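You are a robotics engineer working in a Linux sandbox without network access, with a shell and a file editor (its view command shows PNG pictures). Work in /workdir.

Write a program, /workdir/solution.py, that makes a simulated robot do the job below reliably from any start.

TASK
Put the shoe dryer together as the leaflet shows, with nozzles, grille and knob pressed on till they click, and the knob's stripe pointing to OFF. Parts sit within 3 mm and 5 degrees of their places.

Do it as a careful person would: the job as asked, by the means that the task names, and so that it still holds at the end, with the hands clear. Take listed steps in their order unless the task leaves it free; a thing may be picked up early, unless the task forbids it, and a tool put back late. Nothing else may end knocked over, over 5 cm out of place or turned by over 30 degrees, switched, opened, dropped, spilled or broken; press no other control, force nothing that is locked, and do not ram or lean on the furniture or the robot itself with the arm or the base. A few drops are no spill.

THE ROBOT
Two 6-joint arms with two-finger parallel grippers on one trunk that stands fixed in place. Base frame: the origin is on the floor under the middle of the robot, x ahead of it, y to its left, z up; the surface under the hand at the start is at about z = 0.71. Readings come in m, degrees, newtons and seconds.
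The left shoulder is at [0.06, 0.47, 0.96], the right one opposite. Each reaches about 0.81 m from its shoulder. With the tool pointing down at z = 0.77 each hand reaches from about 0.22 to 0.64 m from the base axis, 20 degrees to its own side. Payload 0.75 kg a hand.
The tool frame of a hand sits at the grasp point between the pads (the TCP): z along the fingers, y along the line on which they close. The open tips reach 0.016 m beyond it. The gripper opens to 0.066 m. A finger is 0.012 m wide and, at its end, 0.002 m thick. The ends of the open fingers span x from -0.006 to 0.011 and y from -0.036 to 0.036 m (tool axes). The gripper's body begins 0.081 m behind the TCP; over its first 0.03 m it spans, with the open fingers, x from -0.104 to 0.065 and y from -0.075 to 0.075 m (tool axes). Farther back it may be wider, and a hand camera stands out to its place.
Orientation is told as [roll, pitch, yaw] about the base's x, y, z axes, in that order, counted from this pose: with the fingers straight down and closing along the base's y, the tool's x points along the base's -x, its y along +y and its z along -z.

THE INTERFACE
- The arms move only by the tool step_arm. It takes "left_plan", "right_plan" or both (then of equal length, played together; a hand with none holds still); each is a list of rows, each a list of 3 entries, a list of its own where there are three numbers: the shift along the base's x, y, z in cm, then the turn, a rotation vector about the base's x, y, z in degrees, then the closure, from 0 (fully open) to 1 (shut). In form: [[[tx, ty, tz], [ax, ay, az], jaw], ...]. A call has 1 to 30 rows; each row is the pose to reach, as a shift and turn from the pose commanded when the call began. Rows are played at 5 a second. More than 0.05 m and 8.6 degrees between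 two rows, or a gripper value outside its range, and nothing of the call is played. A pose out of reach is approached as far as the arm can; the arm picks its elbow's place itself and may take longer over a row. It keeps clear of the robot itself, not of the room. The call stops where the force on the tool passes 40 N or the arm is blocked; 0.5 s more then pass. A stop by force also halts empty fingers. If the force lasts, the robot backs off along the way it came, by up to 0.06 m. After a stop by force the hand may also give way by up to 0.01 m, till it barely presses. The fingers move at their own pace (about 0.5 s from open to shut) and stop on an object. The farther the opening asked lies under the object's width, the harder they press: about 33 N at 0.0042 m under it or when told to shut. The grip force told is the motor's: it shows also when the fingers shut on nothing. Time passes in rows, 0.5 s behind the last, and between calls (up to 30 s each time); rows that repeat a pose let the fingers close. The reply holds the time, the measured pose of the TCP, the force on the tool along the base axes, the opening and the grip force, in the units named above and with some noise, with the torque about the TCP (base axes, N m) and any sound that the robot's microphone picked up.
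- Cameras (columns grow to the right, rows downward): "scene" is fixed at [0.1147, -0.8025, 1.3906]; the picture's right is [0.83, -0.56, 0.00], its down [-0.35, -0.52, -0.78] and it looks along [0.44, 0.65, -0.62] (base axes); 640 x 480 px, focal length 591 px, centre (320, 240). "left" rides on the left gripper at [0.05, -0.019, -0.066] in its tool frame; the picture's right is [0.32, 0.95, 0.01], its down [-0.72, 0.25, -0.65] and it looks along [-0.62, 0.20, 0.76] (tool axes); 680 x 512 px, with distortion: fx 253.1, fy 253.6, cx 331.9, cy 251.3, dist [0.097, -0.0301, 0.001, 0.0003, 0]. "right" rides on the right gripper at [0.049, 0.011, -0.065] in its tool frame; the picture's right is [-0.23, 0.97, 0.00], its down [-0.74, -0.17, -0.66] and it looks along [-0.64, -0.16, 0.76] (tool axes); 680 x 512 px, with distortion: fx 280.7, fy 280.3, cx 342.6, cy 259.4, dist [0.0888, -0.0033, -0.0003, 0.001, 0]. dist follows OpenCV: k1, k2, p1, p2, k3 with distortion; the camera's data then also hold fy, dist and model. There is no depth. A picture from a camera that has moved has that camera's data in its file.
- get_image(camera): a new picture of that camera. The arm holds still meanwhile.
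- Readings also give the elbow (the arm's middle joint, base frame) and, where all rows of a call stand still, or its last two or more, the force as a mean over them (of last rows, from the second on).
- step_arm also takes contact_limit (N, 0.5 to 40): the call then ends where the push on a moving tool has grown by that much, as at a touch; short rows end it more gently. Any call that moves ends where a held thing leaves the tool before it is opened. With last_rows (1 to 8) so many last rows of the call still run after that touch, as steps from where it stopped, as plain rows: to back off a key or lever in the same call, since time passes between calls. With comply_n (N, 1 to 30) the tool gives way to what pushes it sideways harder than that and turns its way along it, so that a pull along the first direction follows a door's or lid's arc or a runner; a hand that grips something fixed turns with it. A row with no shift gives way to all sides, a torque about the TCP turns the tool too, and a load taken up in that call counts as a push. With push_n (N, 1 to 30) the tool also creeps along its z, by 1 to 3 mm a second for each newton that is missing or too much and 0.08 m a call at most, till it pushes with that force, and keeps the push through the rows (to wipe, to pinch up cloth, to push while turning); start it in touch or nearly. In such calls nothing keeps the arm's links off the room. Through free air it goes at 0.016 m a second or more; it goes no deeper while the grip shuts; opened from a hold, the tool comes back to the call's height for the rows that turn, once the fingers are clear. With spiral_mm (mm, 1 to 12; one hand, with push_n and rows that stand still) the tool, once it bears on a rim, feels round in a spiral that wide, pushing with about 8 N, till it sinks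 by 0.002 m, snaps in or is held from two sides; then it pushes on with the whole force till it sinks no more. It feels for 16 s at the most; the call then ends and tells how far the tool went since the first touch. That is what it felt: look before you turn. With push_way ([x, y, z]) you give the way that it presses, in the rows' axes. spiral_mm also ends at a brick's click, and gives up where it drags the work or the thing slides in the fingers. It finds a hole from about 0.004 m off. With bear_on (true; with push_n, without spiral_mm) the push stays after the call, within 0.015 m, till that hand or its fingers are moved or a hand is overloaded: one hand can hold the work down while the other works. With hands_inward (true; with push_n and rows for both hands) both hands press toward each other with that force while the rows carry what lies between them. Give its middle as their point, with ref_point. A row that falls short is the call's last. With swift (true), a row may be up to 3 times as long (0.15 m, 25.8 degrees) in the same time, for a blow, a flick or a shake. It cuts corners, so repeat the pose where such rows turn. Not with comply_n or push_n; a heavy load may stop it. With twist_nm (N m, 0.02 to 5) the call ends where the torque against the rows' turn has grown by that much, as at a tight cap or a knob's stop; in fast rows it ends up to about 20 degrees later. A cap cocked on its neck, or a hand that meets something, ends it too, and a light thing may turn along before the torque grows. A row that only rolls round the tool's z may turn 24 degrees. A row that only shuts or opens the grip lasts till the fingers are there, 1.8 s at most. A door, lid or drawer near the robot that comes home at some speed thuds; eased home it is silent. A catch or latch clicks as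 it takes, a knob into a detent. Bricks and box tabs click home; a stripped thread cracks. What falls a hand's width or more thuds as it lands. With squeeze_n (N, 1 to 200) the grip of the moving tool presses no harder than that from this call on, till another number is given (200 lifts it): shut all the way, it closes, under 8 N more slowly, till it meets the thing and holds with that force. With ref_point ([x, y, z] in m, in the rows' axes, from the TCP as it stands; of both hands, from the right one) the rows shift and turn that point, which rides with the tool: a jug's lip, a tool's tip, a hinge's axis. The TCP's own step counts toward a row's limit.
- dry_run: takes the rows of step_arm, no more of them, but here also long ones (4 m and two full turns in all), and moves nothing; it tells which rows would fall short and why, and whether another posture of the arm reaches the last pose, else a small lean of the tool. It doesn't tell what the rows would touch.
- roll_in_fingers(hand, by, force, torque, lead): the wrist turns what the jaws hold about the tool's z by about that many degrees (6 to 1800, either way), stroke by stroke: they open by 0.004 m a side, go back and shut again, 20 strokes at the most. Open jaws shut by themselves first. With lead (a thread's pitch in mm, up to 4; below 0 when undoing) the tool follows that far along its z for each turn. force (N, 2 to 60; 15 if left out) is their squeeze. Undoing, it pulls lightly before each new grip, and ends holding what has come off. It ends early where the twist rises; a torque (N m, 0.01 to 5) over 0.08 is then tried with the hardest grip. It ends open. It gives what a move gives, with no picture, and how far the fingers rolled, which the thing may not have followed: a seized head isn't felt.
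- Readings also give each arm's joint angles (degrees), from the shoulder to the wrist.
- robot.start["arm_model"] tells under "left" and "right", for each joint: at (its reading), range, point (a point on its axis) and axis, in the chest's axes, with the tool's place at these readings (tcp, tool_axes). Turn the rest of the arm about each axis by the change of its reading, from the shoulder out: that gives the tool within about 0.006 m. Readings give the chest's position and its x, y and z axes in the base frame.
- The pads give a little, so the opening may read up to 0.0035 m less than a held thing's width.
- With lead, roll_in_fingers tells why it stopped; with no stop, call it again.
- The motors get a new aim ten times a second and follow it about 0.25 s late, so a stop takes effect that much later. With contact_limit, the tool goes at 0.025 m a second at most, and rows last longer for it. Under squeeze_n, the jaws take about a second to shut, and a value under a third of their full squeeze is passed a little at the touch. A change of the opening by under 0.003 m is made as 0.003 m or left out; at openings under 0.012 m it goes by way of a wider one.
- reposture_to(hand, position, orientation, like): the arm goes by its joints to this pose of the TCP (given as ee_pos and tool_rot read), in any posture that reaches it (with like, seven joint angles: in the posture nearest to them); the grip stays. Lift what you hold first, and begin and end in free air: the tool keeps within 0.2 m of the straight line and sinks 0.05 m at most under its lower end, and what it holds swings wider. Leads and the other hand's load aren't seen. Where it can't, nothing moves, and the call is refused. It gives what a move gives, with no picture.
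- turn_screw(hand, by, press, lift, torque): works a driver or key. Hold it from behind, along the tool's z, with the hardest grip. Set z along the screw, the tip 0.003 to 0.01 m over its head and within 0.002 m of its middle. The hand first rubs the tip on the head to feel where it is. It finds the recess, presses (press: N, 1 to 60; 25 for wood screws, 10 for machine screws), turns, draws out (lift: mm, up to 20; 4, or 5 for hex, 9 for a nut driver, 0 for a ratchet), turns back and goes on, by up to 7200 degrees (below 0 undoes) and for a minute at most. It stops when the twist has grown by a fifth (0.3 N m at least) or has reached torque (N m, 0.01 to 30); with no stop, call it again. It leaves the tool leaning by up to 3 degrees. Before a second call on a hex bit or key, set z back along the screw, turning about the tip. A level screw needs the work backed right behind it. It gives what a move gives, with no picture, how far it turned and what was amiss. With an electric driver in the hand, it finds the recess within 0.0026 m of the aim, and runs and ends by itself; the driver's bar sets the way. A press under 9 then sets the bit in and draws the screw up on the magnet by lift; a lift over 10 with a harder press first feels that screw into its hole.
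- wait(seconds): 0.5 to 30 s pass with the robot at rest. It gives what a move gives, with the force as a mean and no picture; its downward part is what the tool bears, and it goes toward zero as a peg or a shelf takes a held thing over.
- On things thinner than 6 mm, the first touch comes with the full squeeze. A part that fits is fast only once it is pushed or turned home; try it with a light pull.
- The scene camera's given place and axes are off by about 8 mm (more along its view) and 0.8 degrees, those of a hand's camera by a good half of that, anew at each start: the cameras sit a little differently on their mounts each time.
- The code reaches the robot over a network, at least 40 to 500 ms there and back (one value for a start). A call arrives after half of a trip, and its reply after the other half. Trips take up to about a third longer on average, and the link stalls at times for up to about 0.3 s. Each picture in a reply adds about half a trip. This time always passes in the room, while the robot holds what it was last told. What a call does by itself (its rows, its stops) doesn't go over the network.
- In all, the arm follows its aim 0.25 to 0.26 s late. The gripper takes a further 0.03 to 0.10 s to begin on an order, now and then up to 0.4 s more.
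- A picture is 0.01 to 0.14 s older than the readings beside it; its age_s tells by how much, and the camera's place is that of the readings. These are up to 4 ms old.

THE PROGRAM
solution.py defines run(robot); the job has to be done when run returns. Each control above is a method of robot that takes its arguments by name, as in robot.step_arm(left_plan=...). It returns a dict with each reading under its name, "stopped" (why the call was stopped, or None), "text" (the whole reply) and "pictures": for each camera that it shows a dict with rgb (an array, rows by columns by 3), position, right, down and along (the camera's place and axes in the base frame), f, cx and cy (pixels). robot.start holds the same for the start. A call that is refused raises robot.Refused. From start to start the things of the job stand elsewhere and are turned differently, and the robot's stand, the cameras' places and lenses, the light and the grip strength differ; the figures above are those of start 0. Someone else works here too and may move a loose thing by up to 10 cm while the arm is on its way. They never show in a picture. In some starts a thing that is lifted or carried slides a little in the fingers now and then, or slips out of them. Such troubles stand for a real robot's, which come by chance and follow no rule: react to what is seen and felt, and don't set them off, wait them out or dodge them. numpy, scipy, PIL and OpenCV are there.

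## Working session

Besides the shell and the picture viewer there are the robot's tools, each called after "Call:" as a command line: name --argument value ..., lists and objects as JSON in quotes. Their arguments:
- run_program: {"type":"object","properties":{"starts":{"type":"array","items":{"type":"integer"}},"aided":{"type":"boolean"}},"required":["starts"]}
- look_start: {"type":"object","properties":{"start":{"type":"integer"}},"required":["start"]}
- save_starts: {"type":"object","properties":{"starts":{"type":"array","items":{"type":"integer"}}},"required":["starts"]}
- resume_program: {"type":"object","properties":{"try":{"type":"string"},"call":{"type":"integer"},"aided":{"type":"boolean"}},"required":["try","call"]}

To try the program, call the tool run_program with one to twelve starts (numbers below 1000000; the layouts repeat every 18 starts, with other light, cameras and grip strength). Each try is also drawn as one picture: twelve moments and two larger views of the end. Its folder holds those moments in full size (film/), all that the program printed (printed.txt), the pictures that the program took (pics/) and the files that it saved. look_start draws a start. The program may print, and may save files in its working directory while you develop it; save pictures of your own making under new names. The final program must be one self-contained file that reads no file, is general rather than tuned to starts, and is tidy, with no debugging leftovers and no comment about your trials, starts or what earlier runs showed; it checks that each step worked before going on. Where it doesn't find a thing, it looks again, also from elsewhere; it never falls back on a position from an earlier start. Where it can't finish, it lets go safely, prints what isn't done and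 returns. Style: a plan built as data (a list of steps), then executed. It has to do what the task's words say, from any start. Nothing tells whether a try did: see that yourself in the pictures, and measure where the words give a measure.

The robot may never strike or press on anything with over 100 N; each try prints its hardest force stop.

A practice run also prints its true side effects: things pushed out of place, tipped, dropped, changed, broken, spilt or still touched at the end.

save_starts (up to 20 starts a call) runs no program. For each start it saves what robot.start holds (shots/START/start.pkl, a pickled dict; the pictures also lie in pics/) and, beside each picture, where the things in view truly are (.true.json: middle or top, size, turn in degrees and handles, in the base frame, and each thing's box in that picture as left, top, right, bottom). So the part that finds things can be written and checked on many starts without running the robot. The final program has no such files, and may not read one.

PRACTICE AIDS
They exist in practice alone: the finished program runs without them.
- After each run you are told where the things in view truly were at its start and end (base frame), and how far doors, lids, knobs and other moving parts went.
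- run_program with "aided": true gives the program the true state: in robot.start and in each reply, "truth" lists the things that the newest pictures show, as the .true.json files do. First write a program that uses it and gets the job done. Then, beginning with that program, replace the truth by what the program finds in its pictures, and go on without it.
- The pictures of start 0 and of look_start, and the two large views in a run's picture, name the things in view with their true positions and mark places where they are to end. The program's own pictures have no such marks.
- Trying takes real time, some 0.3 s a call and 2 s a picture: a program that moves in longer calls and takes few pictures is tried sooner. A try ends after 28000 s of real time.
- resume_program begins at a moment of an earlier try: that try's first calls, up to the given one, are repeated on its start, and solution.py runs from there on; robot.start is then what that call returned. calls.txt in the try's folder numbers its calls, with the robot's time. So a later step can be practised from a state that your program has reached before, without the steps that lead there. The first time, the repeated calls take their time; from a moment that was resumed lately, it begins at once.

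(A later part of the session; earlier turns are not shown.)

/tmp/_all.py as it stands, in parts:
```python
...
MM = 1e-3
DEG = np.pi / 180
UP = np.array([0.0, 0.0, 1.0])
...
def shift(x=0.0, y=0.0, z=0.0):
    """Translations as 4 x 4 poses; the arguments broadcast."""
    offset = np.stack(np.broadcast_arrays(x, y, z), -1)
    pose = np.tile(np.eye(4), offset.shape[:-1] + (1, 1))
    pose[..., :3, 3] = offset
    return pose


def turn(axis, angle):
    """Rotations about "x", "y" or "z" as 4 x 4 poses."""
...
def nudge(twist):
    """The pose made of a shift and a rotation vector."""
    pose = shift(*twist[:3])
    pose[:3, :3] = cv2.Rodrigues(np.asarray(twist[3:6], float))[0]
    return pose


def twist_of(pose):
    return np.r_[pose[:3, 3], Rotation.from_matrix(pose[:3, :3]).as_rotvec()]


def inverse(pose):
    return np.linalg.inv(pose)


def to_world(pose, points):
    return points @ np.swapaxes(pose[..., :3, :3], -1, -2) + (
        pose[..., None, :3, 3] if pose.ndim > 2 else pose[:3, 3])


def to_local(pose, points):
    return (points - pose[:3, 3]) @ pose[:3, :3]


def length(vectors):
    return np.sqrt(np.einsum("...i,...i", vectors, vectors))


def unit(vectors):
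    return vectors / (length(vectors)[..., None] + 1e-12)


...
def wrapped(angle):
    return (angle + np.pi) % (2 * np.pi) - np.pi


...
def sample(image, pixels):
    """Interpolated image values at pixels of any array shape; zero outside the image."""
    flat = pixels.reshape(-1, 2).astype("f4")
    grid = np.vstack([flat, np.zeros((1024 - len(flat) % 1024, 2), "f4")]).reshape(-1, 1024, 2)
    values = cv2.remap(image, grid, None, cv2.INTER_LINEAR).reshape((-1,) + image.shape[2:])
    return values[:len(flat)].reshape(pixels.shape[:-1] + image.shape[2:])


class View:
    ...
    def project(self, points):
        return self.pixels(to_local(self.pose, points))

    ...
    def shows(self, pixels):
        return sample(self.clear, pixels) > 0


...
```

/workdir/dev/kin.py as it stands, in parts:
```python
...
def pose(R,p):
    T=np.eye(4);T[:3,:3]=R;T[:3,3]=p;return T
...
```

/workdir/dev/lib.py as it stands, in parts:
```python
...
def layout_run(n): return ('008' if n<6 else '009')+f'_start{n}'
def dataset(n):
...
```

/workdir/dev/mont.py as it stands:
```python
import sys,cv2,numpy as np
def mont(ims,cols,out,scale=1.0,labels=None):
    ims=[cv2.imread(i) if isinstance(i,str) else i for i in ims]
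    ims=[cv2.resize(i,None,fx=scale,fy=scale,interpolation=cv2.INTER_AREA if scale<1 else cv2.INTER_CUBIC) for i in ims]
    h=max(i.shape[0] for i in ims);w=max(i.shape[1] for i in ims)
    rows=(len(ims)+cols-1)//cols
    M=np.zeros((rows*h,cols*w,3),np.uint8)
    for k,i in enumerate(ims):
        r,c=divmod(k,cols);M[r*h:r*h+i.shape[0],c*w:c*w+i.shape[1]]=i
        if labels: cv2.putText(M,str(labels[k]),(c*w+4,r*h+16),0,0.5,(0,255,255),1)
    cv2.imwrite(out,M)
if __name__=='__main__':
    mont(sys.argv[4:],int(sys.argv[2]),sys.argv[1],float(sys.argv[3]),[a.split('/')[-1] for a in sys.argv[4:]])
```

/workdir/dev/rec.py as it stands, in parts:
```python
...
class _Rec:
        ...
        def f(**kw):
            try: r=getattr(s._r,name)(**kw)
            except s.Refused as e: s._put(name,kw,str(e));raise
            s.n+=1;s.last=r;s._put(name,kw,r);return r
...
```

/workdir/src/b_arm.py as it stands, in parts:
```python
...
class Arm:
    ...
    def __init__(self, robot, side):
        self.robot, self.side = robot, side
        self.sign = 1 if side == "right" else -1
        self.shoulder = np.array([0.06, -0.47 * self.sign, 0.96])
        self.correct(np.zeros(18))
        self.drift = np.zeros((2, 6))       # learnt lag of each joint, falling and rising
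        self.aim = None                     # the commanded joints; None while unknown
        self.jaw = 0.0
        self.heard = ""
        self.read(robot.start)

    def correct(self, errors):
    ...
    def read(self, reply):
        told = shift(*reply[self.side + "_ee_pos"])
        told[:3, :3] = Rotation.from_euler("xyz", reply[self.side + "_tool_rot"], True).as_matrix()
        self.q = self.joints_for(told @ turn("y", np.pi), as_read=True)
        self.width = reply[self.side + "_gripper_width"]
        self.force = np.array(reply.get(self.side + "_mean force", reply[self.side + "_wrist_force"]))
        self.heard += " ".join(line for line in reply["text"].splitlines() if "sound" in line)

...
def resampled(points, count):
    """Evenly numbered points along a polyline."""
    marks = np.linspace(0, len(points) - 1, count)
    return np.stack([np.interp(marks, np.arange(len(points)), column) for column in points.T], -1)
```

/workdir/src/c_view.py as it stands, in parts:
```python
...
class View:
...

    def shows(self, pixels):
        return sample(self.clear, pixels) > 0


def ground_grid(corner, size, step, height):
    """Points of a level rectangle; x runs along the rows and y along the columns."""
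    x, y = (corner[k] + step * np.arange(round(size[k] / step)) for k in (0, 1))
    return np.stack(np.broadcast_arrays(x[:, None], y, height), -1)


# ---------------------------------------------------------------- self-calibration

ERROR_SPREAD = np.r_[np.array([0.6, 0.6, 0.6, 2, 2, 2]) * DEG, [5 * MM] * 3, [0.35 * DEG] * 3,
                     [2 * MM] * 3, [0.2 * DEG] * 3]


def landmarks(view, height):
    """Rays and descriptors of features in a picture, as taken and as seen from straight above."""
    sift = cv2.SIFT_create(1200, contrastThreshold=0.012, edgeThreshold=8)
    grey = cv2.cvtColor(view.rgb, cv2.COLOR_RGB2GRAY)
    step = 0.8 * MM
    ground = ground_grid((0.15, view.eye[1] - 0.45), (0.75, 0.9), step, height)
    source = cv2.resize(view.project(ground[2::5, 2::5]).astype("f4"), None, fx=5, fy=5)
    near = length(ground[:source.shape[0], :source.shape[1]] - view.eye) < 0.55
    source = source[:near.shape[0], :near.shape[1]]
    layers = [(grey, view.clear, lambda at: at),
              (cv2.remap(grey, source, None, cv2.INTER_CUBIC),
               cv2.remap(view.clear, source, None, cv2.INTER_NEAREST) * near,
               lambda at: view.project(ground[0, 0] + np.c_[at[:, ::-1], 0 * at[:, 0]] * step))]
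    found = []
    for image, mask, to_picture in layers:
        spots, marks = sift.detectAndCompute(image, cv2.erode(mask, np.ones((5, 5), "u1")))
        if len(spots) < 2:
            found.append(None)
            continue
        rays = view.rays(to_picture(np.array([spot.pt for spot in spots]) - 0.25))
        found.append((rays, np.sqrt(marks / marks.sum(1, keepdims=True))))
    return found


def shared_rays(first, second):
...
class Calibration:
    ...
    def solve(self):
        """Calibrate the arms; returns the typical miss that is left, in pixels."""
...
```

View /workdir/view/a.png

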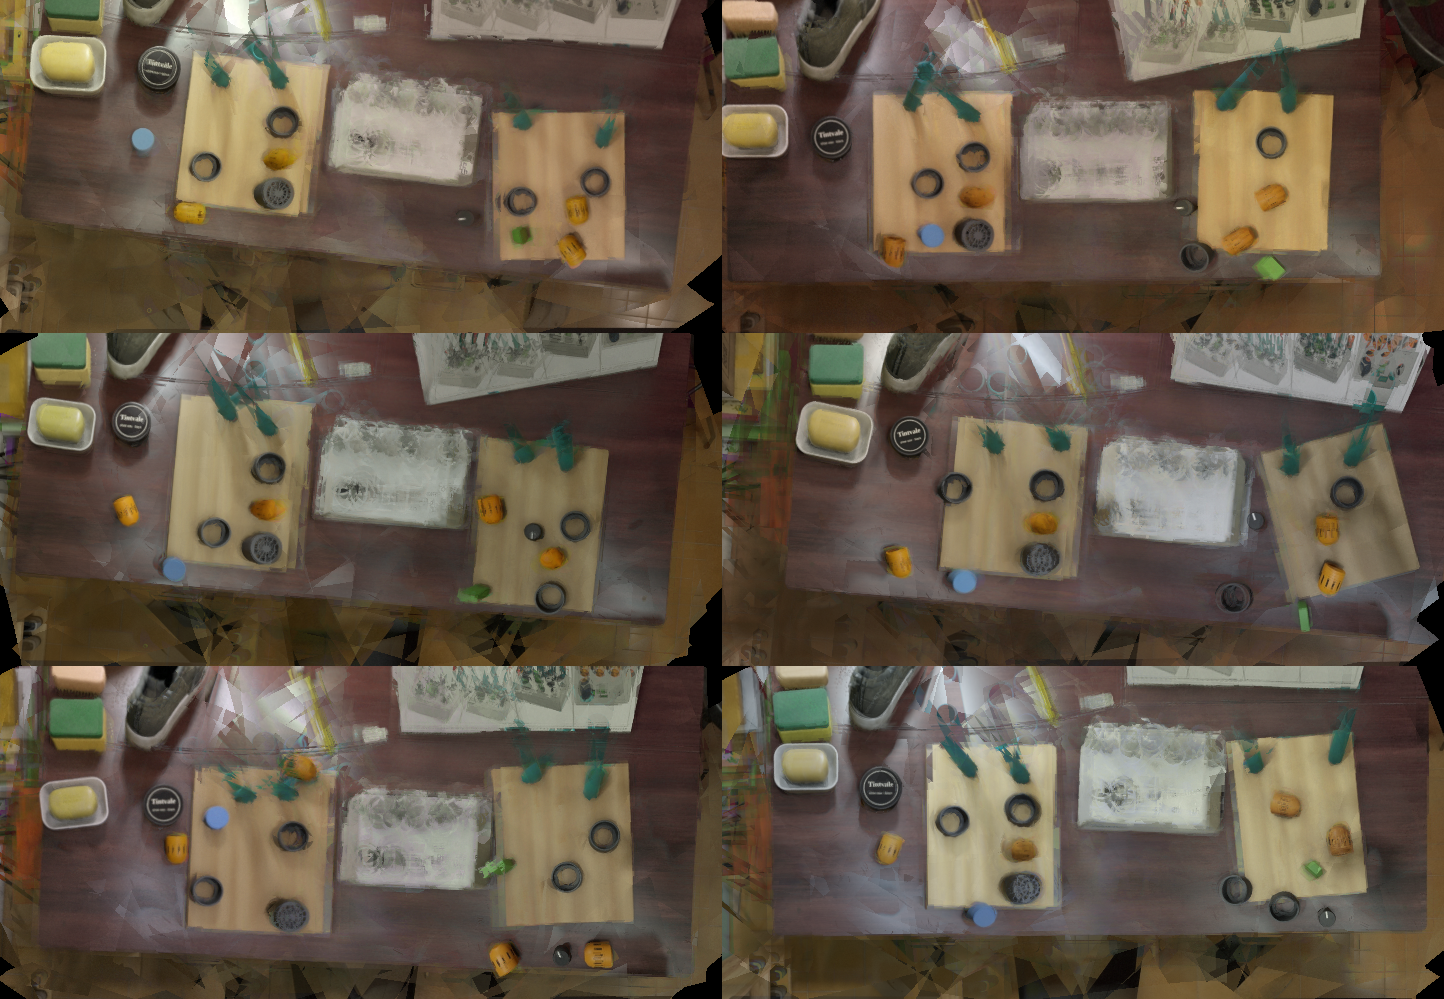

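```bash
cd /workdir && cat >> dev/lib.py <<'EOF'
def zoom(v,P,half,n=300,pts=None,gamma=.75):
    P=np.array(P,float);z=unit(P-v.eye);x=unit(np.cross(z,[0.001,0,1]));y=np.cross(z,x)
    a,b=np.meshgrid(*[np.linspace(-half,half,n)]*2)
    im=cv2.remap(v.rgb[...,::-1].copy(),v.project(P+a[...,None]*x+b[...,None]*y).astype('f4'),None,cv2.INTER_CUBIC)
    im=(255*(im/255)**gamma).astype('u1')
    if pts is not None and len(pts):
        d=pts-v.eye;d=d/(d@z)[:,None]*length(P-v.eye)
        for u,w in zip((d@x/half+1)/2*(n-1),(d@y/half+1)/2*(n-1)):
            if abs(u)<1e4 and abs(w)<1e4: cv2.circle(im,(int(u*8),int(w*8)),6,(0,0,255),-1,cv2.LINE_AA,3)
    return im
def nearest(V,P,k,r=.02):
    P=np.array(P);o=P+np.r_[np.eye(3),-np.eye(3)]*r
    return sorted([v for v in V if v.shows(v.project(o)).all()],key=lambda v:length(v.eye-P))[:k]
EOF
cat > dev/t_zoom.py <<'EOF'
from lib import *
best={}
for n in range(18):
    arms,V,tr=dataset(n)
    for t in tr:
        P=np.array(t['centre']);nm=t['name']
        if nm=='shoe dryer':
            print(n,t['size'],[(k['size'],k['yaw'],k['tilt']) for k in tr if k['name']=='timer knob'],[k['size'] for k in tr if k['name']=='scent cartridge'])
            T=shift(*P)@turn('z',(t['yaw']+90)*DEG);P=to_world(T,np.array([-.04,0,.02]))
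            for a in arms:
                c=np.array([np.median(sample(v.rgb,v.project(to_world(T,np.array([[0,y,.013] for y in np.linspace(-.03,.03,30)])))),0) for v in nearest(V,T[:3,3],32) if v.arm is a]).astype(float)
                if n<5: print('   deck chroma',np.log(c[:,::2]/c[:,1:2]).mean(0),np.log(c[:,::2]/c[:,1:2]).std(0),c[:,1].min(),c[:,1].max())
        if nm not in('shoe dryer','timer knob','scent cartridge','air nozzle','filter grille','air filter'): continue
        for v in nearest(V,P,2): best.setdefault(nm,[]).append((length(v.eye-P),zoom(v,P,.036,220)))
mont([i for nm in best for d,i in sorted(best[nm],key=lambda a:a[0])[:7]],7,'view/a.png')
EOF
python dev/t_zoom.py
```

```text
0 [0.237, 0.152, 0.082] [] [[0.028, 0.015, 0.038]]
   deck chroma [ 0.01 -0.13] [ 0.00  0.01] 183.0 204.0
   deck chroma [ 0.07 -0.07] [ 0.01  0.02] 95.5 193.0
1 [0.25, 0.16, 0.086] [] [[0.03, 0.016, 0.04]]
   deck chroma [ 0.08 -0.10] [ 0.00  0.00] 185.0 201.5
   deck chroma [ 0.12 -0.07] [ 0.04  0.05] 53.0 160.0
2 [0.233, 0.149, 0.08] [] [[0.028, 0.015, 0.037]]
   deck chroma [ 0.06  0.04] [ 0.00  0.01] 132.5 200.5
   deck chroma [-0.05 -0.09] [ 0.00  0.00] 184.0 215.0
3 [0.246, 0.157, 0.084] [] [[0.029, 0.016, 0.039]]
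   deck chroma [ 0.11 -0.04] [ 0.01  0.01] 119.0 156.0
   deck chroma [ 0.05 -0.16] [ 0.02  0.05] 65.0 194.0
4 [0.247, 0.158, 0.085] [] [[0.03, 0.016, 0.039]]
   deck chroma [-0.02 -0.02] [ 0.00  0.00] 180.0 219.0
   deck chroma [-0.05 -0.04] [ 0.00  0.01] 147.5 204.0
5 [0.241, 0.154, 0.083] [([0.031, 0.031, 0.019], 88.0, 0)] [[0.029, 0.015, 0.039]]
6 [0.248, 0.159, 0.085] [([0.032, 0.032, 0.02], -73.0, 0)] [[0.03, 0.016, 0.04]]
7 [0.234, 0.15, 0.081] [] [[0.028, 0.015, 0.037]]
8 [0.246, 0.158, 0.085] [([0.032, 0.032, 0.02], 77.0, 0)] [[0.03, 0.016, 0.039]]
9 [0.243, 0.156, 0.084] [] [[0.029, 0.016, 0.039]]
10 [0.244, 0.156, 0.084] [] [[0.029, 0.016, 0.039]]
11 [0.247, 0.158, 0.085] [] [[0.03, 0.016, 0.039]]
12 [0.241, 0.155, 0.083] [] [[0.029, 0.015, 0.039]]
13 [0.249, 0.159, 0.086] [] [[0.03, 0.016, 0.04]]
14 [0.24, 0.154, 0.083] [] [[0.029, 0.015, 0.038]]
15 [0.243, 0.156, 0.084] [([0.031, 0.031, 0.019], -81.0, 0)] [[0.029, 0.016, 0.039]]
16 [0.238, 0.152, 0.082] [] [[0.029, 0.015, 0.038]]
17 [0.24, 0.154, 0.083] [] [[0.029, 0.015, 0.038]]
```

View /workdir/view/a.png

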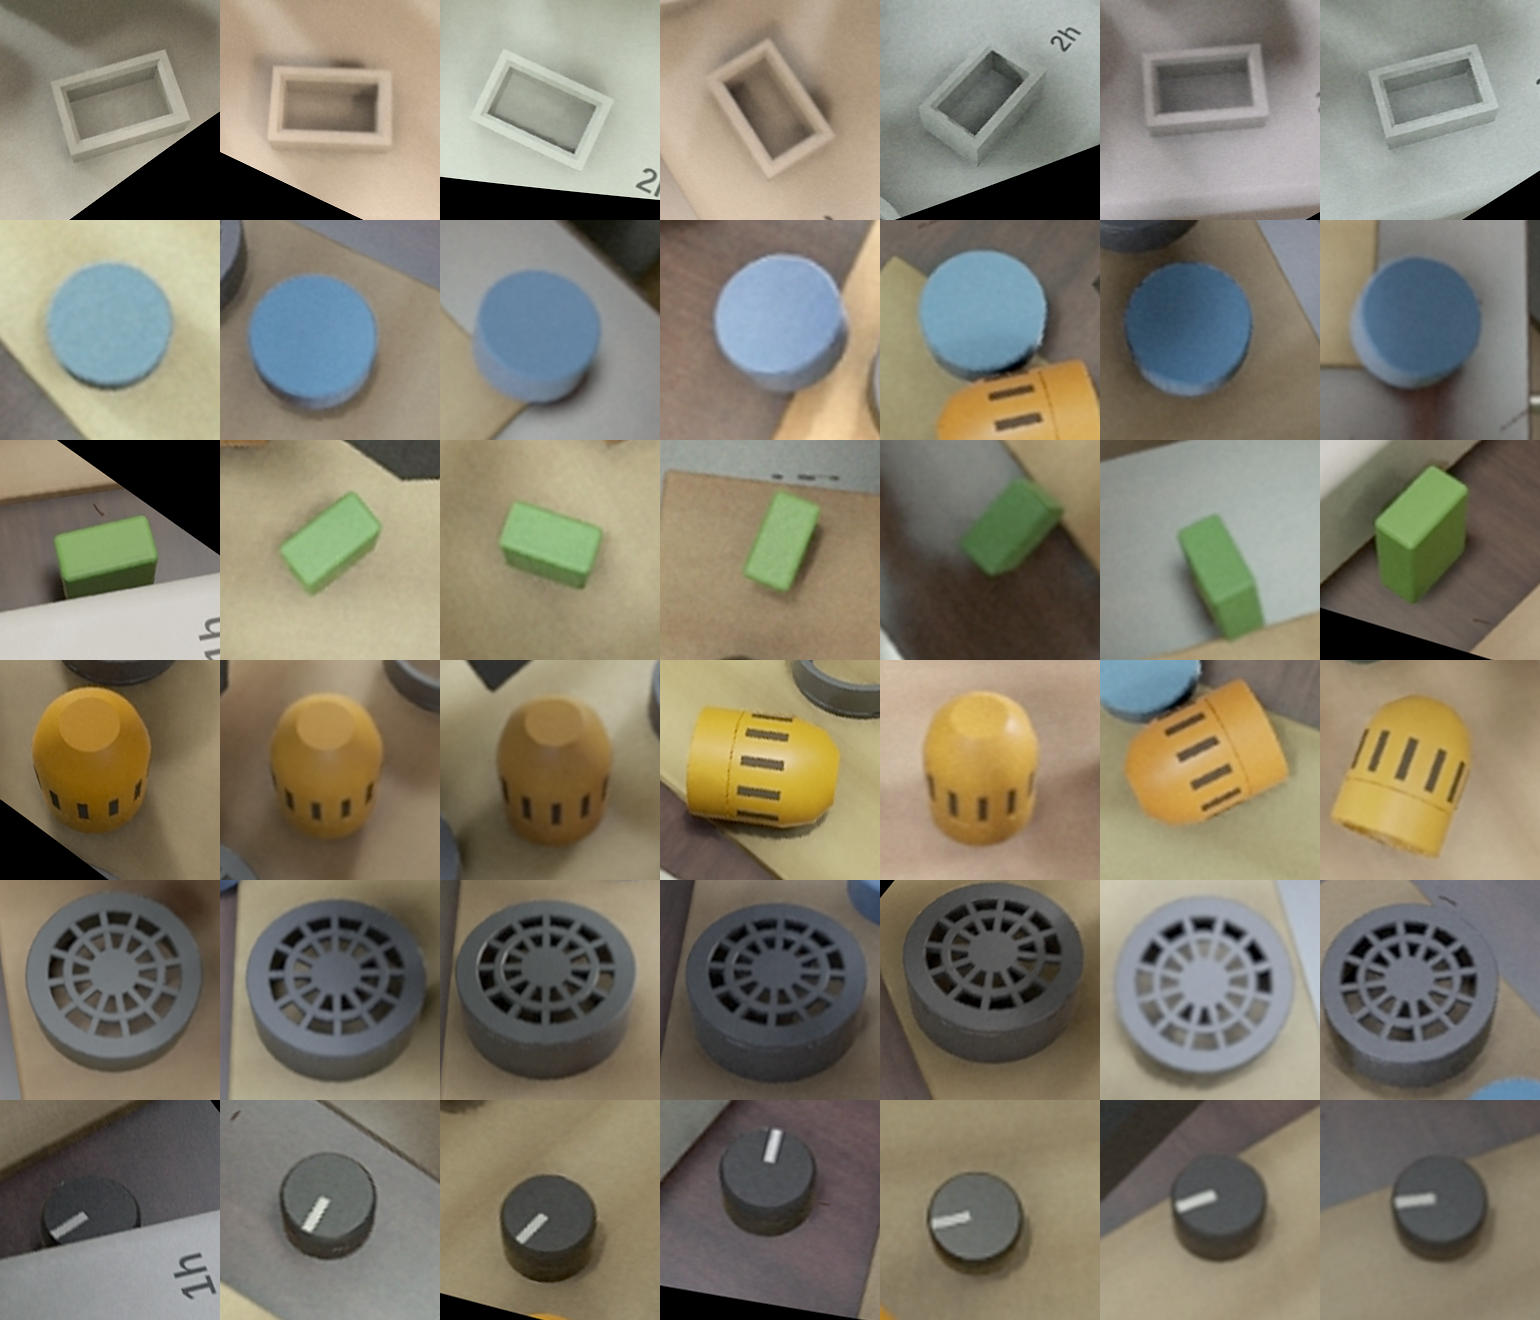

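```bash
cd /workdir && cat > dev/t_col.py <<'EOF'
from lib import *
S={}
for n in range(18):
    arms,V,tr=dataset(n)
    t=[t for t in tr if t['name']=='shoe dryer'][0];T=shift(*t['centre'])@turn('z',(t['yaw']+90)*DEG);z=t['foot_top_z'][0]
    tr.append(dict(name='table',centre=to_world(T,np.array([-.11,0,-.041]))))
    tr.append(dict(name='table2',centre=to_world(T,np.array([.11,-.1,-.041]))))
    for a in arms:
        W=[v for v in V if v.arm is a]
        c=np.array([np.median(sample(v.rgb,v.project(to_world(T,np.array([[0,y,.013] for y in np.linspace(-.03,.03,30)])))),0) for v in nearest(W,T[:3,3],32)]).astype(float)
        white=np.median(c/c.mean(1)[:,None],0)
        # white estimate without the dryer
        px=np.vstack([cv2.resize(v.rgb,None,fx=.125,fy=.125,interpolation=cv2.INTER_AREA).reshape(-1,3) for v in W]).astype(float)
        px=px[(px.min(1)>120)&(px.max(1)<250)];px/=px.mean(1)[:,None];w=np.ones(3)
        for r in(.25,.15,.1,.06,.06): w=px[length(px-w)<r].mean(0)
        S.setdefault('whiteerr',[]).append(np.r_[np.log(w/white)[::2]-np.log(w/white)[1],0,0,0])
        for t in tr:
            P=np.array(t['centre']);nm=t['name']
            if nm=='air pipe':P[2]+=.02
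            if nm=='drip cup':continue
            vs=[v for v in nearest(W,P,4) if length(v.eye-P)<.4]
            if len(vs)<3: continue
            c=np.median([np.median(sample(v.rgb,v.project(P+np.random.normal(size=(50,3))*(.05 if 'board' in nm else .006))),0)/white for v in vs],0)
            l=np.log(c+10);u,w=(l[0]-l[1])/2**.5,(l[0]+l[1]-2*l[2])/6**.5
            S.setdefault(nm,[]).append([u,w,np.hypot(u,w),np.arctan2(w,u)/DEG%360,c.mean()])
for k,v in S.items():
    v=np.array(v);print(k.ljust(20),len(v),*[np.percentile(v[:,j],[0,50,100]) for j in range(5)])
EOF
python dev/t_col.py
```

```text
whiteerr             36 [-0.01  0.00  0.02] [-0.01  0.00  0.02] [ 0.00  0.00  0.00] [ 0.00  0.00  0.00] [ 0.00  0.00  0.00]
air pipe             70 [-0.78 -0.43 -0.18] [-0.37 -0.20  0.02] [ 0.18  0.48  0.86] [ 172.55  204.06  216.98] [  36.33   66.85  106.91]
air filter           18 [-0.27 -0.19 -0.14] [-0.37 -0.33 -0.22] [ 0.28  0.38  0.44] [ 230.20  238.00  244.74] [ 102.81  131.94  155.33]
air nozzle           70 [ 0.12  0.22  0.30] [ 0.42  0.76  1.63] [ 0.45  0.79  1.65] [ 64.70  75.04  82.11] [  73.30  106.72  165.77]
filter grille        21 [-0.02 -0.01  0.01] [-0.06 -0.03  0.00] [ 0.01  0.03  0.06] [  13.13  257.21  330.25] [  53.52   79.78  137.80]
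shoe dryer           31 [-0.00  0.00  0.03] [-0.00  0.00  0.10] [ 0.00  0.00  0.10] [   6.04  131.23  311.77] [  88.80  165.30  217.11]
scent cartridge      18 [-0.24 -0.18  0.00] [-0.00  0.31  0.53] [ 0.00  0.36  0.55] [ 104.16  121.07  338.41] [  57.23   91.33  161.60]
table                27 [-0.01  0.04  0.12] [-0.05  0.02  0.08] [ 0.02  0.05  0.13] [   2.05   36.79  353.37] [  61.77   92.23  135.73]
table2               26 [-0.01  0.06  0.21] [-0.00  0.05  0.17] [ 0.00  0.08  0.27] [  32.66   48.22  307.89] [  65.42   86.98  160.98]
dryer filter board   1 [ 0.10  0.10  0.10] [ 0.24  0.24  0.24] [ 0.26  0.26  0.26] [ 67.72  67.72  67.72] [ 125.50  125.50  125.50]
timer knob           4 [-0.02  0.00  0.02] [-0.04 -0.01  0.01] [ 0.01  0.03  0.04] [  25.57  146.03  265.66] [ 46.59  52.82  78.66]
dryer knob board     1 [ 0.14  0.14  0.14] [ 0.28  0.28  0.28] [ 0.32  0.32  0.32] [ 63.93  63.93  63.93] [ 93.76  93.76  93.76]
```

```bash
cd /workdir/src && python - <<'EOF'
s=open('c_view.py').read()
s=s.replace('''    def shows(self, pixels):
        return sample(self.clear, pixels) > 0

''','''    def shows(self, pixels):
        return sample(self.clear, pixels) > 0

    def from_above(self, ground):
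        """The picture laid on a level grid, and how well each cell is seen (0 to 1)."""
        coarse, size = ground[2::5, 2::5], ground.shape[1::-1]
        source = cv2.resize(self.project(coarse).astype("f4"), size)
        sight = self.eye - coarse
        worth = np.clip((0.6 - length(sight)) / 0.3, 0, 1) * np.clip(3 * unit(sight)[..., 2] - 0.9, 0, 1)
        clear = cv2.remap(self.clear, source, None, cv2.INTER_NEAREST)
        return cv2.remap(self.rgb, source, None, cv2.INTER_CUBIC), cv2.resize(worth.astype("f4"), size) * clear

    def likeness(self, colours, tint):
        """How much colours of this picture look like a tint: its hue and least saturation."""
        hue, saturation = hue_and_saturation(colours / self.arm.white)
        if tint is None:
            return np.clip((0.2 - saturation) / 0.1, 0, 1)
        least = tint[1] or 1.5 * self.arm.wood
        return (np.clip(0.5 + 2 * (saturation / least - 1), 0, 1)
                * np.clip(3.2 - np.abs(wrapped(hue - tint[0])) / (10 * DEG), 0, 1))


def hue_and_saturation(colours):
    red, green, blue = np.moveaxis(np.log(colours + 10), -1, 0)
    u, v = (red - green) / 2 ** 0.5, (red + green - 2 * blue) / 6 ** 0.5
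    return np.arctan2(v, u), np.hypot(u, v)


def balance_colours(arm, views):
    """Learn the colour cast of an arm's camera, and how saturated wood looks to it."""
    colours = np.vstack([cv2.resize(view.rgb, None, fx=1 / 8, fy=1 / 8, interpolation=cv2.INTER_AREA)
                         .reshape(-1, 3) for view in views if view.arm is arm]).astype("f4")
    bright = colours[(colours.min(1) > 0.6 * np.percentile(colours.min(1), 99)) & (colours.max(1) < 250)]
    bright /= bright.mean(1, keepdims=True)
    for reach in (0.25, 0.15, 0.1, 0.06, 0.06):
        arm.white = bright[length(bright - arm.white) < reach].mean(0)
    hue, saturation = hue_and_saturation(colours[colours[:, 0] > 110] / arm.white)
    woody = saturation[(np.abs(hue - 66 * DEG) < 12 * DEG) & (saturation > 0.15)]
    if len(woody):
        arm.wood = float(np.clip(np.median(woody), 0.22, 0.45))

''')
a=s.index("    source = cv2.resize(view.project(ground[2::5");b=s.index("    found = []\n    for image, mask")
s=s[:a]+'''    plan, worth = view.from_above(ground)
    layers = [(view.rgb, view.clear, lambda at: at),
              (plan, (worth > 0.03).astype("u1"),
               lambda at: view.project(ground[0, 0] + np.c_[at[:, ::-1], 0 * at[:, 0]] * step))]
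'''+s[b:]
s=s.replace("    grey = cv2.cvtColor(view.rgb, cv2.COLOR_RGB2GRAY)\n    step = 0.8","    step = 0.8")
s=s.replace("        spots, marks = sift.detectAndCompute(image, cv2.erode","        grey = cv2.cvtColor(image, cv2.COLOR_RGB2GRAY)\n        spots, marks = sift.detectAndCompute(grey, cv2.erode")
s=s.replace("np.arange(round(size[k] / step))","np.arange(5 * round(size[k] / step / 5))")
open('c_view.py','w').write(s)
s=open('b_arm.py').read()
s=s.replace('''        self.heard = ""
''','''        self.heard = ""
        self.white, self.wood = np.ones(3, "f4"), 0.33      # how its camera shows these
''')
open('b_arm.py','w').write(s)
EOF
cat > d_shape.py <<'EOF'
# ---------------------------------------------------------------- shapes

class Solid:
    """A profile (r, z) swept round an upright axis, or round a rectangle with half sides `core`.

    The profile climbs the outer wall first; `rims` are its corners that show as edges.  In mm."""

    CELL, BORDER = 0.25 * MM, 40

    def __init__(self, profile, rims=(), core=None, at=(0, 0, 0)):
        profile = np.array(profile) * MM
        self.rims, self.at = np.array(rims) * MM, np.array(at) * MM
        self.core = None if core is None else np.array(core) * MM
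        self.wall = profile[:profile[:, 1].argmax() + 1]
        low, high = profile.min(0), profile.max(0)
        self.middle = self.at + UP * (low[1] + high[1]) / 2
        self.bound = np.hypot(high[0] if core is None else length(self.core + high[0]), (high[1] - low[1]) / 2)
        self.origin = np.array([0, low[1] - self.BORDER * self.CELL])
        self.cells = ((high - self.origin) / self.CELL).astype(int) + self.BORDER
        inside = np.zeros(self.cells[::-1] + 1, "u1")
        cv2.fillPoly(inside, [np.round((profile - self.origin) / self.CELL).astype("i4")], 1)
        self.field = (self.CELL * (ndimage.distance_transform_edt(1 - inside)
                                   - ndimage.distance_transform_edt(inside))).astype("f4")

    def distance(self, points):
        """Signed distance of points from the surface."""
        p = points - self.at
        r = length(p[..., :2]) if self.core is None else np.maximum(np.abs(p[..., :2]) - self.core, 0).max(-1)
        cells = (np.stack([r, p[..., 2]], -1) - self.origin) / self.CELL
        within = np.clip(cells, 0, self.cells)
        return sample(self.field, within) + length(cells - within) * self.CELL

    def hides(self, points, eye):
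        """Which points the solid hides from an eye."""
        way, offset = unit(eye - points), self.middle - points
        nearest = (offset * way).sum(-1)
        chord = np.sqrt(np.maximum(self.bound ** 2 + nearest ** 2 - length(offset) ** 2, 0))
        begin, end = np.maximum(nearest - chord, MM), np.minimum(nearest + chord, length(eye - points))
        hidden = end > begin
        if hidden.any():
            steps = begin[hidden, None] + (end - begin)[hidden, None] * np.linspace(0, 1, 32) ** 1.4
            depth = self.distance(points[hidden, None] + steps[..., None] * way[hidden, None])
            hidden[hidden] = depth.min(1) < -0.6 * MM
        return hidden

    def edges(self, eye, spacing):
        """Points and directions along the rims and along the wall's outline, seen from an eye."""
        lines = []
        signs = np.array([[1, 1], [-1, 1], [-1, -1], [1, -1], [1, 1]])
        for r, z in self.rims:
            if self.core is None:
                angles = np.linspace(0, 2 * np.pi, 49)
                lines.append(np.c_[r * np.cos(angles), r * np.sin(angles), np.full(49, z)])
            else:
                lines.append(np.c_[signs * (self.core + r), np.full(5, z)])
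        if self.core is None:
            r, z = resampled(self.wall, 4 * len(self.wall) - 3).T
            x, y, height = eye - self.at
            cosine = (r + np.gradient(r, z) * (height - z)) / (np.hypot(x, y) + 1e-9)
            r, z, cosine = (value[np.abs(cosine) < 1] for value in (r, z, cosine))
            for side in (-1, 1) if len(r) > 1 else ():
                angles = np.arctan2(y, x) + side * np.arccos(cosine)
                lines.append(np.c_[r * np.cos(angles), r * np.sin(angles), z])
        else:
            lines += [np.c_[sign * (self.core + self.wall[:, :1]), self.wall[:, 1]] for sign in signs[:4]]
        starts = np.vstack([line[:-1] for line in lines])
        steps = np.vstack([np.diff(line, axis=0) for line in lines])
        ends = np.cumsum(length(steps))
        marks = np.arange(spacing / 2, ends[-1], spacing)
        k = np.searchsorted(ends, marks)
        ways = unit(steps[k])
        return self.at + starts[k] + steps[k] - ways * (ends[k] - marks)[:, None], ways


@dataclass(eq=False)
class Kind:
    """A kind of thing; a part's own frame lies at its middle, with z up as assembled."""
    name: str
    solids: list
    tint: tuple = None          # hue and least saturation (0: more than wood's); None for grey
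    two_ended: bool = False     # fits either way up

    @property
    def half(self):
        """Half of its size along its own axes."""
        solid = self.solids[0]
        core = np.zeros(2) if solid.core is None else solid.core
        return np.r_[core + solid.wall[:, 0].max(), np.ptp(solid.wall[:, 1]) / 2]

    @property
    def is_round(self):
        return self.solids[0].core is None


def part_kind(name, profile, rims, core=None, **traits):
    height = max(z for _, z in profile)
    return Kind(name, [Solid(profile, rims, core, (0, 0, -height / 2))], **traits)


CARTRIDGE = part_kind("cartridge", [(7.4, 0), (7.4, 38), (0, 38), (0, 0)], [(7.4, 0.2), (7.4, 37.8)],
                      core=(0, 6.75), tint=(121 * DEG, 0.16), two_ended=True)
FILTER = part_kind("filter", [(20.1, 0), (20.1, 18), (0, 18), (0, 0)], [(20.1, 0), (20.1, 18)],
                   tint=(240 * DEG, 0.17), two_ended=True)
KNOB = part_kind("knob", [(15.4, 0), (15.4, 19), (0, 19), (0, 11), (4, 11), (4, 0)], [(15.4, 0), (15.2, 19)])
GRILLE = part_kind("grille", [(27.8, 0), (27.8, 22), (0, 22), (0, 19), (24.8, 19), (24.8, 0)],
                   [(27.8, 0), (27.8, 22), (21, 22), (17, 22), (15, 22), (13, 22), (7, 22)])
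CUP = part_kind("drip cup", [(26.7, 0), (26.7, 17), (24.2, 17), (24.2, 3), (18.3, 3), (18.3, 0)],
                [(26.7, 0), (26.7, 17), (24.2, 17), (18.3, 2.5)])
PIPE = part_kind("pipe", [(13.3, 0), (13.3, 115), (10, 115), (10, 0)],
                 [(13.3, 1.5), (13.3, 113.5), (10, 115), (10, 0)], tint=(200 * DEG, 0.14), two_ended=True)
NOZZLE = part_kind("nozzle", [(18.3, 0), (18.3, 29), (17.3, 34), (14.6, 40), (9.5, 46), (0, 46), (0, 14),
                              (13.7, 14), (13.7, 0)],
                   [(18.3, 0), (9.5, 46), (13.7, 2)], tint=(75 * DEG, 0))

# The base's own frame lies in the middle of its deck, with x toward the sockets.
SOCKETS = [(38.5, y, 0) for y in (-89.25, -29.75, 29.75, 89.25)]
WELL, SHAFT, SLOT = (-38, 71.5, 0), (-42, -72.5, 0), (-40, 0, 0)
DECK_HEIGHT = 54.7 * MM
BASE = Kind("base", [
    Solid([(77, -54.7), (77, -5), (72, 0), (0, 0), (0, -54.7)], core=(0, 43)),
    Solid([(24.4, 0), (24.4, 9.7), (21.8, 10), (20.6, 8.5), (20.6, 0)],
          [(24.4, 9.7), (20.6, 8.5), (17, 0.7)], at=WELL),
    Solid([(3.8, 0), (3.8, 9), (2.6, 10), (0, 10), (0, 0)], [(3.8, 0)], at=SHAFT),
    Solid([(11.5, 0), (11.5, 12), (9.5, 12), (8, 10.5), (8, 0)], [(11.5, 12), (8, 10.5)], (0, 6.75), SLOT),
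    *(Solid([(17.85, 0), (17.85, 27.3), (16, 28.8), (13.7, 26), (13.7, 0)],
            [(17.85, 27.3), (13.7, 26), (11.3, 0.7)], at=at) for at in SOCKETS)])


@dataclass(eq=False)
class Body:
    """One thing in the room."""
    kind: Kind
    pose: np.ndarray
    scale: float
    match: float = 0.0          # the share of its edges that the last fit found
    seated: bool = False

    @property
    def centre(self):
        return self.pose[:3, 3]

    @property
    def half(self):
        return self.kind.half * self.scale

    def moved_to(self, pose):
        return Body(self.kind, pose, self.scale)

    def depth(self):
        """How far its lowest point lies under its middle."""
        up = np.abs(self.pose[2, :3])
        return self.half @ ([length(up[:2]), 0, up[2]] if self.kind.is_round else up)

    def distance(self, points):
        local = to_local(self.pose, points) / self.scale
        return self.scale * np.min([solid.distance(local) for solid in self.kind.solids], 0)

    def hides(self, points, eye):
        local, eye = (to_local(self.pose, p) / self.scale for p in (points, eye))
        return np.any([solid.hides(local, eye) for solid in self.kind.solids], 0)

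    def edges(self, view, others):
        """Points and directions of the edges that a picture should show."""
        eye = to_local(self.pose, view.eye) / self.scale
        spacing = max(1.3 * MM, 0.014 * length(eye)) * (1.5 if self.kind is BASE else 1)
        found = [solid.edges(eye, spacing) for solid in self.kind.solids if len(solid.rims)]
        points = to_world(self.pose, self.scale * np.vstack([f[0] for f in found]))
        ways = np.vstack([f[1] for f in found]) @ self.pose[:3, :3].T
        seen = view.shows(view.project(points))
        sight = self.centre - view.eye
        for body in [self, *others]:
            offset = body.centre - view.eye
            aside = length(offset - sight * np.clip(offset @ sight / (sight @ sight), 0, 1))
            if aside < length(body.half) + length(self.half) and seen.any():
                seen[seen] = ~body.hides(points[seen], view.eye)
        return points[seen], ways[seen]


# ---------------------------------------------------------------- fitting shapes to pictures

PIXEL = 1 / 300     # the angle in which edge offsets are counted


def edge_evidence(body, view, others, reach):
    """Scan a picture across the edges of a body, `reach` pixels to either side.

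    Gives the edge points, by how many pixels each moves as it is shifted, and the edges met:
    on which scan, at what offset, and how convincing."""
    points, ways = body.edges(view, others)
    rays, distance = unit(points - view.eye), length(points - view.eye)[:, None]
    across = unit(np.cross(rays, ways))
    offsets = np.arange(-reach - 3, reach + 3.1, 0.6)
    middle = view.project(points)
    step, along = (view.project(points + PIXEL * distance * way) - middle
                   for way in (across, np.cross(across, rays)))
    scan = middle[:, None] + offsets[:, None] * step[:, None]
    colours = sample(view.rgb, scan + np.array([-1, 0, 1])[:, None, None, None] * along[:, None]).mean(0, dtype="f4")
    slope = length(ndimage.gaussian_filter1d(colours, 1.0, axis=1, order=1))
    peaks = (slope == ndimage.maximum_filter1d(slope, 3)) & (slope > 0.4 * ndimage.maximum_filter1d(slope, 11))
    scans, at = np.nonzero((peaks & view.shows(scan))[:, 4:-4])
    at += 4
    before, top, after = (slope[scans, at + k] for k in (-1, 0, 1))
    offset = offsets[at] + 0.3 * (after - before) / (2 * top - before - after + 1e-6)
    contrast = top / (colours[scans, at].mean(-1) + 40)
    strength = contrast ** 2 / (contrast ** 2 + (0.025 if body.kind is BASE else 0.04) ** 2)
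    if body.kind is not BASE:
        behind, ahead = (view.likeness(colours[scans, at + k], body.kind.tint) for k in (-4, 4))
        spread = across @ np.vstack([rays, unit(body.centre - view.eye)]).T / PIXEL
        outward = (spread.max(1) < 1).astype(int) - (spread.min(1) > -1)
        blame = 0.8 if body.kind.tint else 0.0
        strength *= np.choose(outward[scans] + 1, [ahead * (1 - blame * behind), np.maximum(behind, ahead),
                                                   behind * (1 - blame * ahead)]) * 0.9 + 0.1
    return points, across / (PIXEL * distance), scans, offset, strength


def fit(bodies, views, leeway, others=(), axes=np.eye(3), reaches=(10, 5, 3)):
    """Move bodies as one until their edges lie on those in the pictures.

    `leeway` tells how far the first body may be off: along the axes (mm), about them (degrees)
    and in size (per cent).  Sets each body's match, and returns how many edge points were found."""
    lead = bodies[0]
    prior = np.diag(1 / (np.array(leeway) * ([MM] * 3 + [DEG] * 3 + [0.01]) + 1e-6) ** 2)
    total = np.zeros(7)
    for reach in reaches:
        slopes, owners, scans, offsets, strengths = [], [], [], [], []
        for (index, body), view in itertools.product(enumerate(bodies), views):
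            screens = [other for other in {*bodies, *others} if other is not body]
            points, gain, scan, offset, strength = edge_evidence(body, view, screens, reach)
            lever = points - lead.centre
            scans.append(scan + len(owners))
            slopes.append(np.c_[gain @ axes, np.cross(lever, gain) @ axes, (gain * lever).sum(1)])
            owners += [index] * len(points)
            offsets.append(offset)
            strengths.append(strength)
        slopes, scans, offsets, strengths = map(np.concatenate, (slopes, scans, offsets, strengths))
        change = np.zeros(7)
        for blur in np.geomspace(0.5 * reach, max(0.7, 0.15 * reach), 10):
            pull = strengths * np.exp(-0.5 * ((offsets - (slopes @ change)[scans]) / blur) ** 2)
            found = np.bincount(scans, pull, len(slopes))
            weight = 0.3 / (found + 0.25) / max(1, blur)
            change = np.linalg.solve((slopes.T * weight * found) @ slopes + prior,
                                     slopes.T @ (weight * np.bincount(scans, pull * offsets, len(slopes)))
                                     - prior @ total)
        total += change
        move = shift(*lead.centre) @ nudge(np.r_[axes @ change[:3], axes @ change[3:6]]) @ shift(*-lead.centre)
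        found = np.minimum(found, 1)
        for index, body in enumerate(bodies):
            body.pose, body.scale = move @ body.pose, body.scale * (1 + change[6])
            body.match = found[np.equal(owners, index)].sum() / (owners.count(index) + 8)
    return found.sum()


EOF
cd .. && cat > dev/t_fit.py <<'EOF'
from lib import *
cv2.setNumThreads(1)
KINDS={'scent cartridge':CARTRIDGE,'air filter':FILTER,'timer knob':KNOB,'filter grille':GRILLE,'drip cup':CUP,'air pipe':PIPE,'air nozzle':NOZZLE}
for n in map(int,sys.argv[1:]):
    arms,V,tr=dataset(n)
    for a in arms: balance_colours(a,V)
    t=[t for t in tr if t['name']=='shoe dryer'][0];s=t['size'][0]/.24
    B=Body(BASE,shift(*t['centre'][:2],t['foot_top_z'][0]+DECK_HEIGHT*s)@turn('z',(t['yaw']+90)*DEG),s);T0=B.pose
    t0=time.time();k=fit([B],sorted(V,key=lambda v:length(v.eye-B.centre))[:16],[10,10,10,1,1,5,3],reaches=(14,8,5,3))
    print(n,'base',twist_of(inverse(T0)@B.pose)*([1e3]*3+[57.3]*3),round(B.scale/s,4),round(B.match,2),int(k),round(time.time()-t0,1),[round(a.wood,2) for a in arms])
    ims=[zoom(v,to_world(B.pose,np.array(p)*MM),.04,220,B.edges(v,[])[0]) for p in(WELL,SHAFT,SLOT,SOCKETS[1]) for v in nearest(V,to_world(B.pose,np.array(p)*MM),2)]
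    out=[B]
    for t in tr:
        if t['name'] not in KINDS: continue
        K=KINDS[t['name']];c=to_world(B.pose@inverse(T0),np.array(t['centre']));W=nearest(V,c,7);H=[]
        for R in [turn('z',(t['yaw']+90)*DEG)] if t['tilt']<5 else [turn('z',a*45*DEG)@turn(ax,t['tilt']*DEG) for a in range(8) for ax in('xy' if K is CARTRIDGE else 'y')]:
            b=Body(K,shift(*c)@R,B.scale);fit([b],W,[8,8,8,20,20,20,0],[B]);H.append(b)
        b=max(H,key=lambda b:b.match);out.append(b)
        if len(sys.argv)==2: print('  ',K.name,(b.centre-c)*1e3,t['tilt'],round(np.arccos(b.pose[2,2])/DEG,1),np.sort([h.match for h in H])[::-1][:8])
        ims+=[zoom(v,b.centre,.065 if K is PIPE else .036,220,b.edges(v,[B])[0]) for v in W[:2]]
    mont(ims,7,'view/a.png')
    pickle.dump([(b.kind.name,b.pose,b.scale) for b in out],open(f'runs/{layout_run(n)}/fits.pkl','wb'))
EOF
python dev/t_fit.py 5
```

```text
5 base [-2.37 -5.10  1.05 -0.12  0.27 -0.97] 1.0014 0.65 2343 0.4 [0.24, 0.27]
   drip cup [ 0.30  0.51 -3.09] 0 0.4 [ 0.54]
   pipe [ 0.64  0.82  0.21] 0 0.1 [ 0.77]
   drip cup [ 0.67  0.18 -1.88] 0 1.4 [ 0.60]
   pipe [ 0.50  0.69 -0.27] 0 0.1 [ 0.77]
   drip cup [ 1.31 -0.83 -3.49] 0 0.0 [ 0.58]
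   pipe [ 1.25  0.27 -1.08] 0 0.2 [ 0.62]
   drip cup [ 2.31  0.16 -2.11] 0 0.8 [ 0.65]
   pipe [ 1.83  0.45 -0.75] 0 0.4 [ 0.55]
   filter [ 0.61 -0.42 -1.60] 16 15.5 [ 0.62  0.62  0.62  0.61  0.61  0.41  0.39  0.38]
   cartridge [ 1.80 -0.47 -2.07] 0 0.6 [ 0.73]
   nozzle [ 0.51 -0.21 -1.76] 90 90.3 [ 0.69  0.68  0.35  0.26  0.25  0.24  0.19  0.16]
   nozzle [ 0.93 -0.26 -0.26] 0 0.5 [ 0.58]
   nozzle [ 1.27 -0.32 -1.49] 90 89.9 [ 0.65  0.40  0.34  0.27  0.25  0.18  0.18  0.16]
   nozzle [ 2.12 -0.49 -0.77] 0 0.6 [ 0.56]
   grille [ 1.14 -0.15 -1.85] 0 0.2 [ 0.71]
   knob [ 1.27 -0.23 -2.22] 0 6.1 [ 0.50]
```

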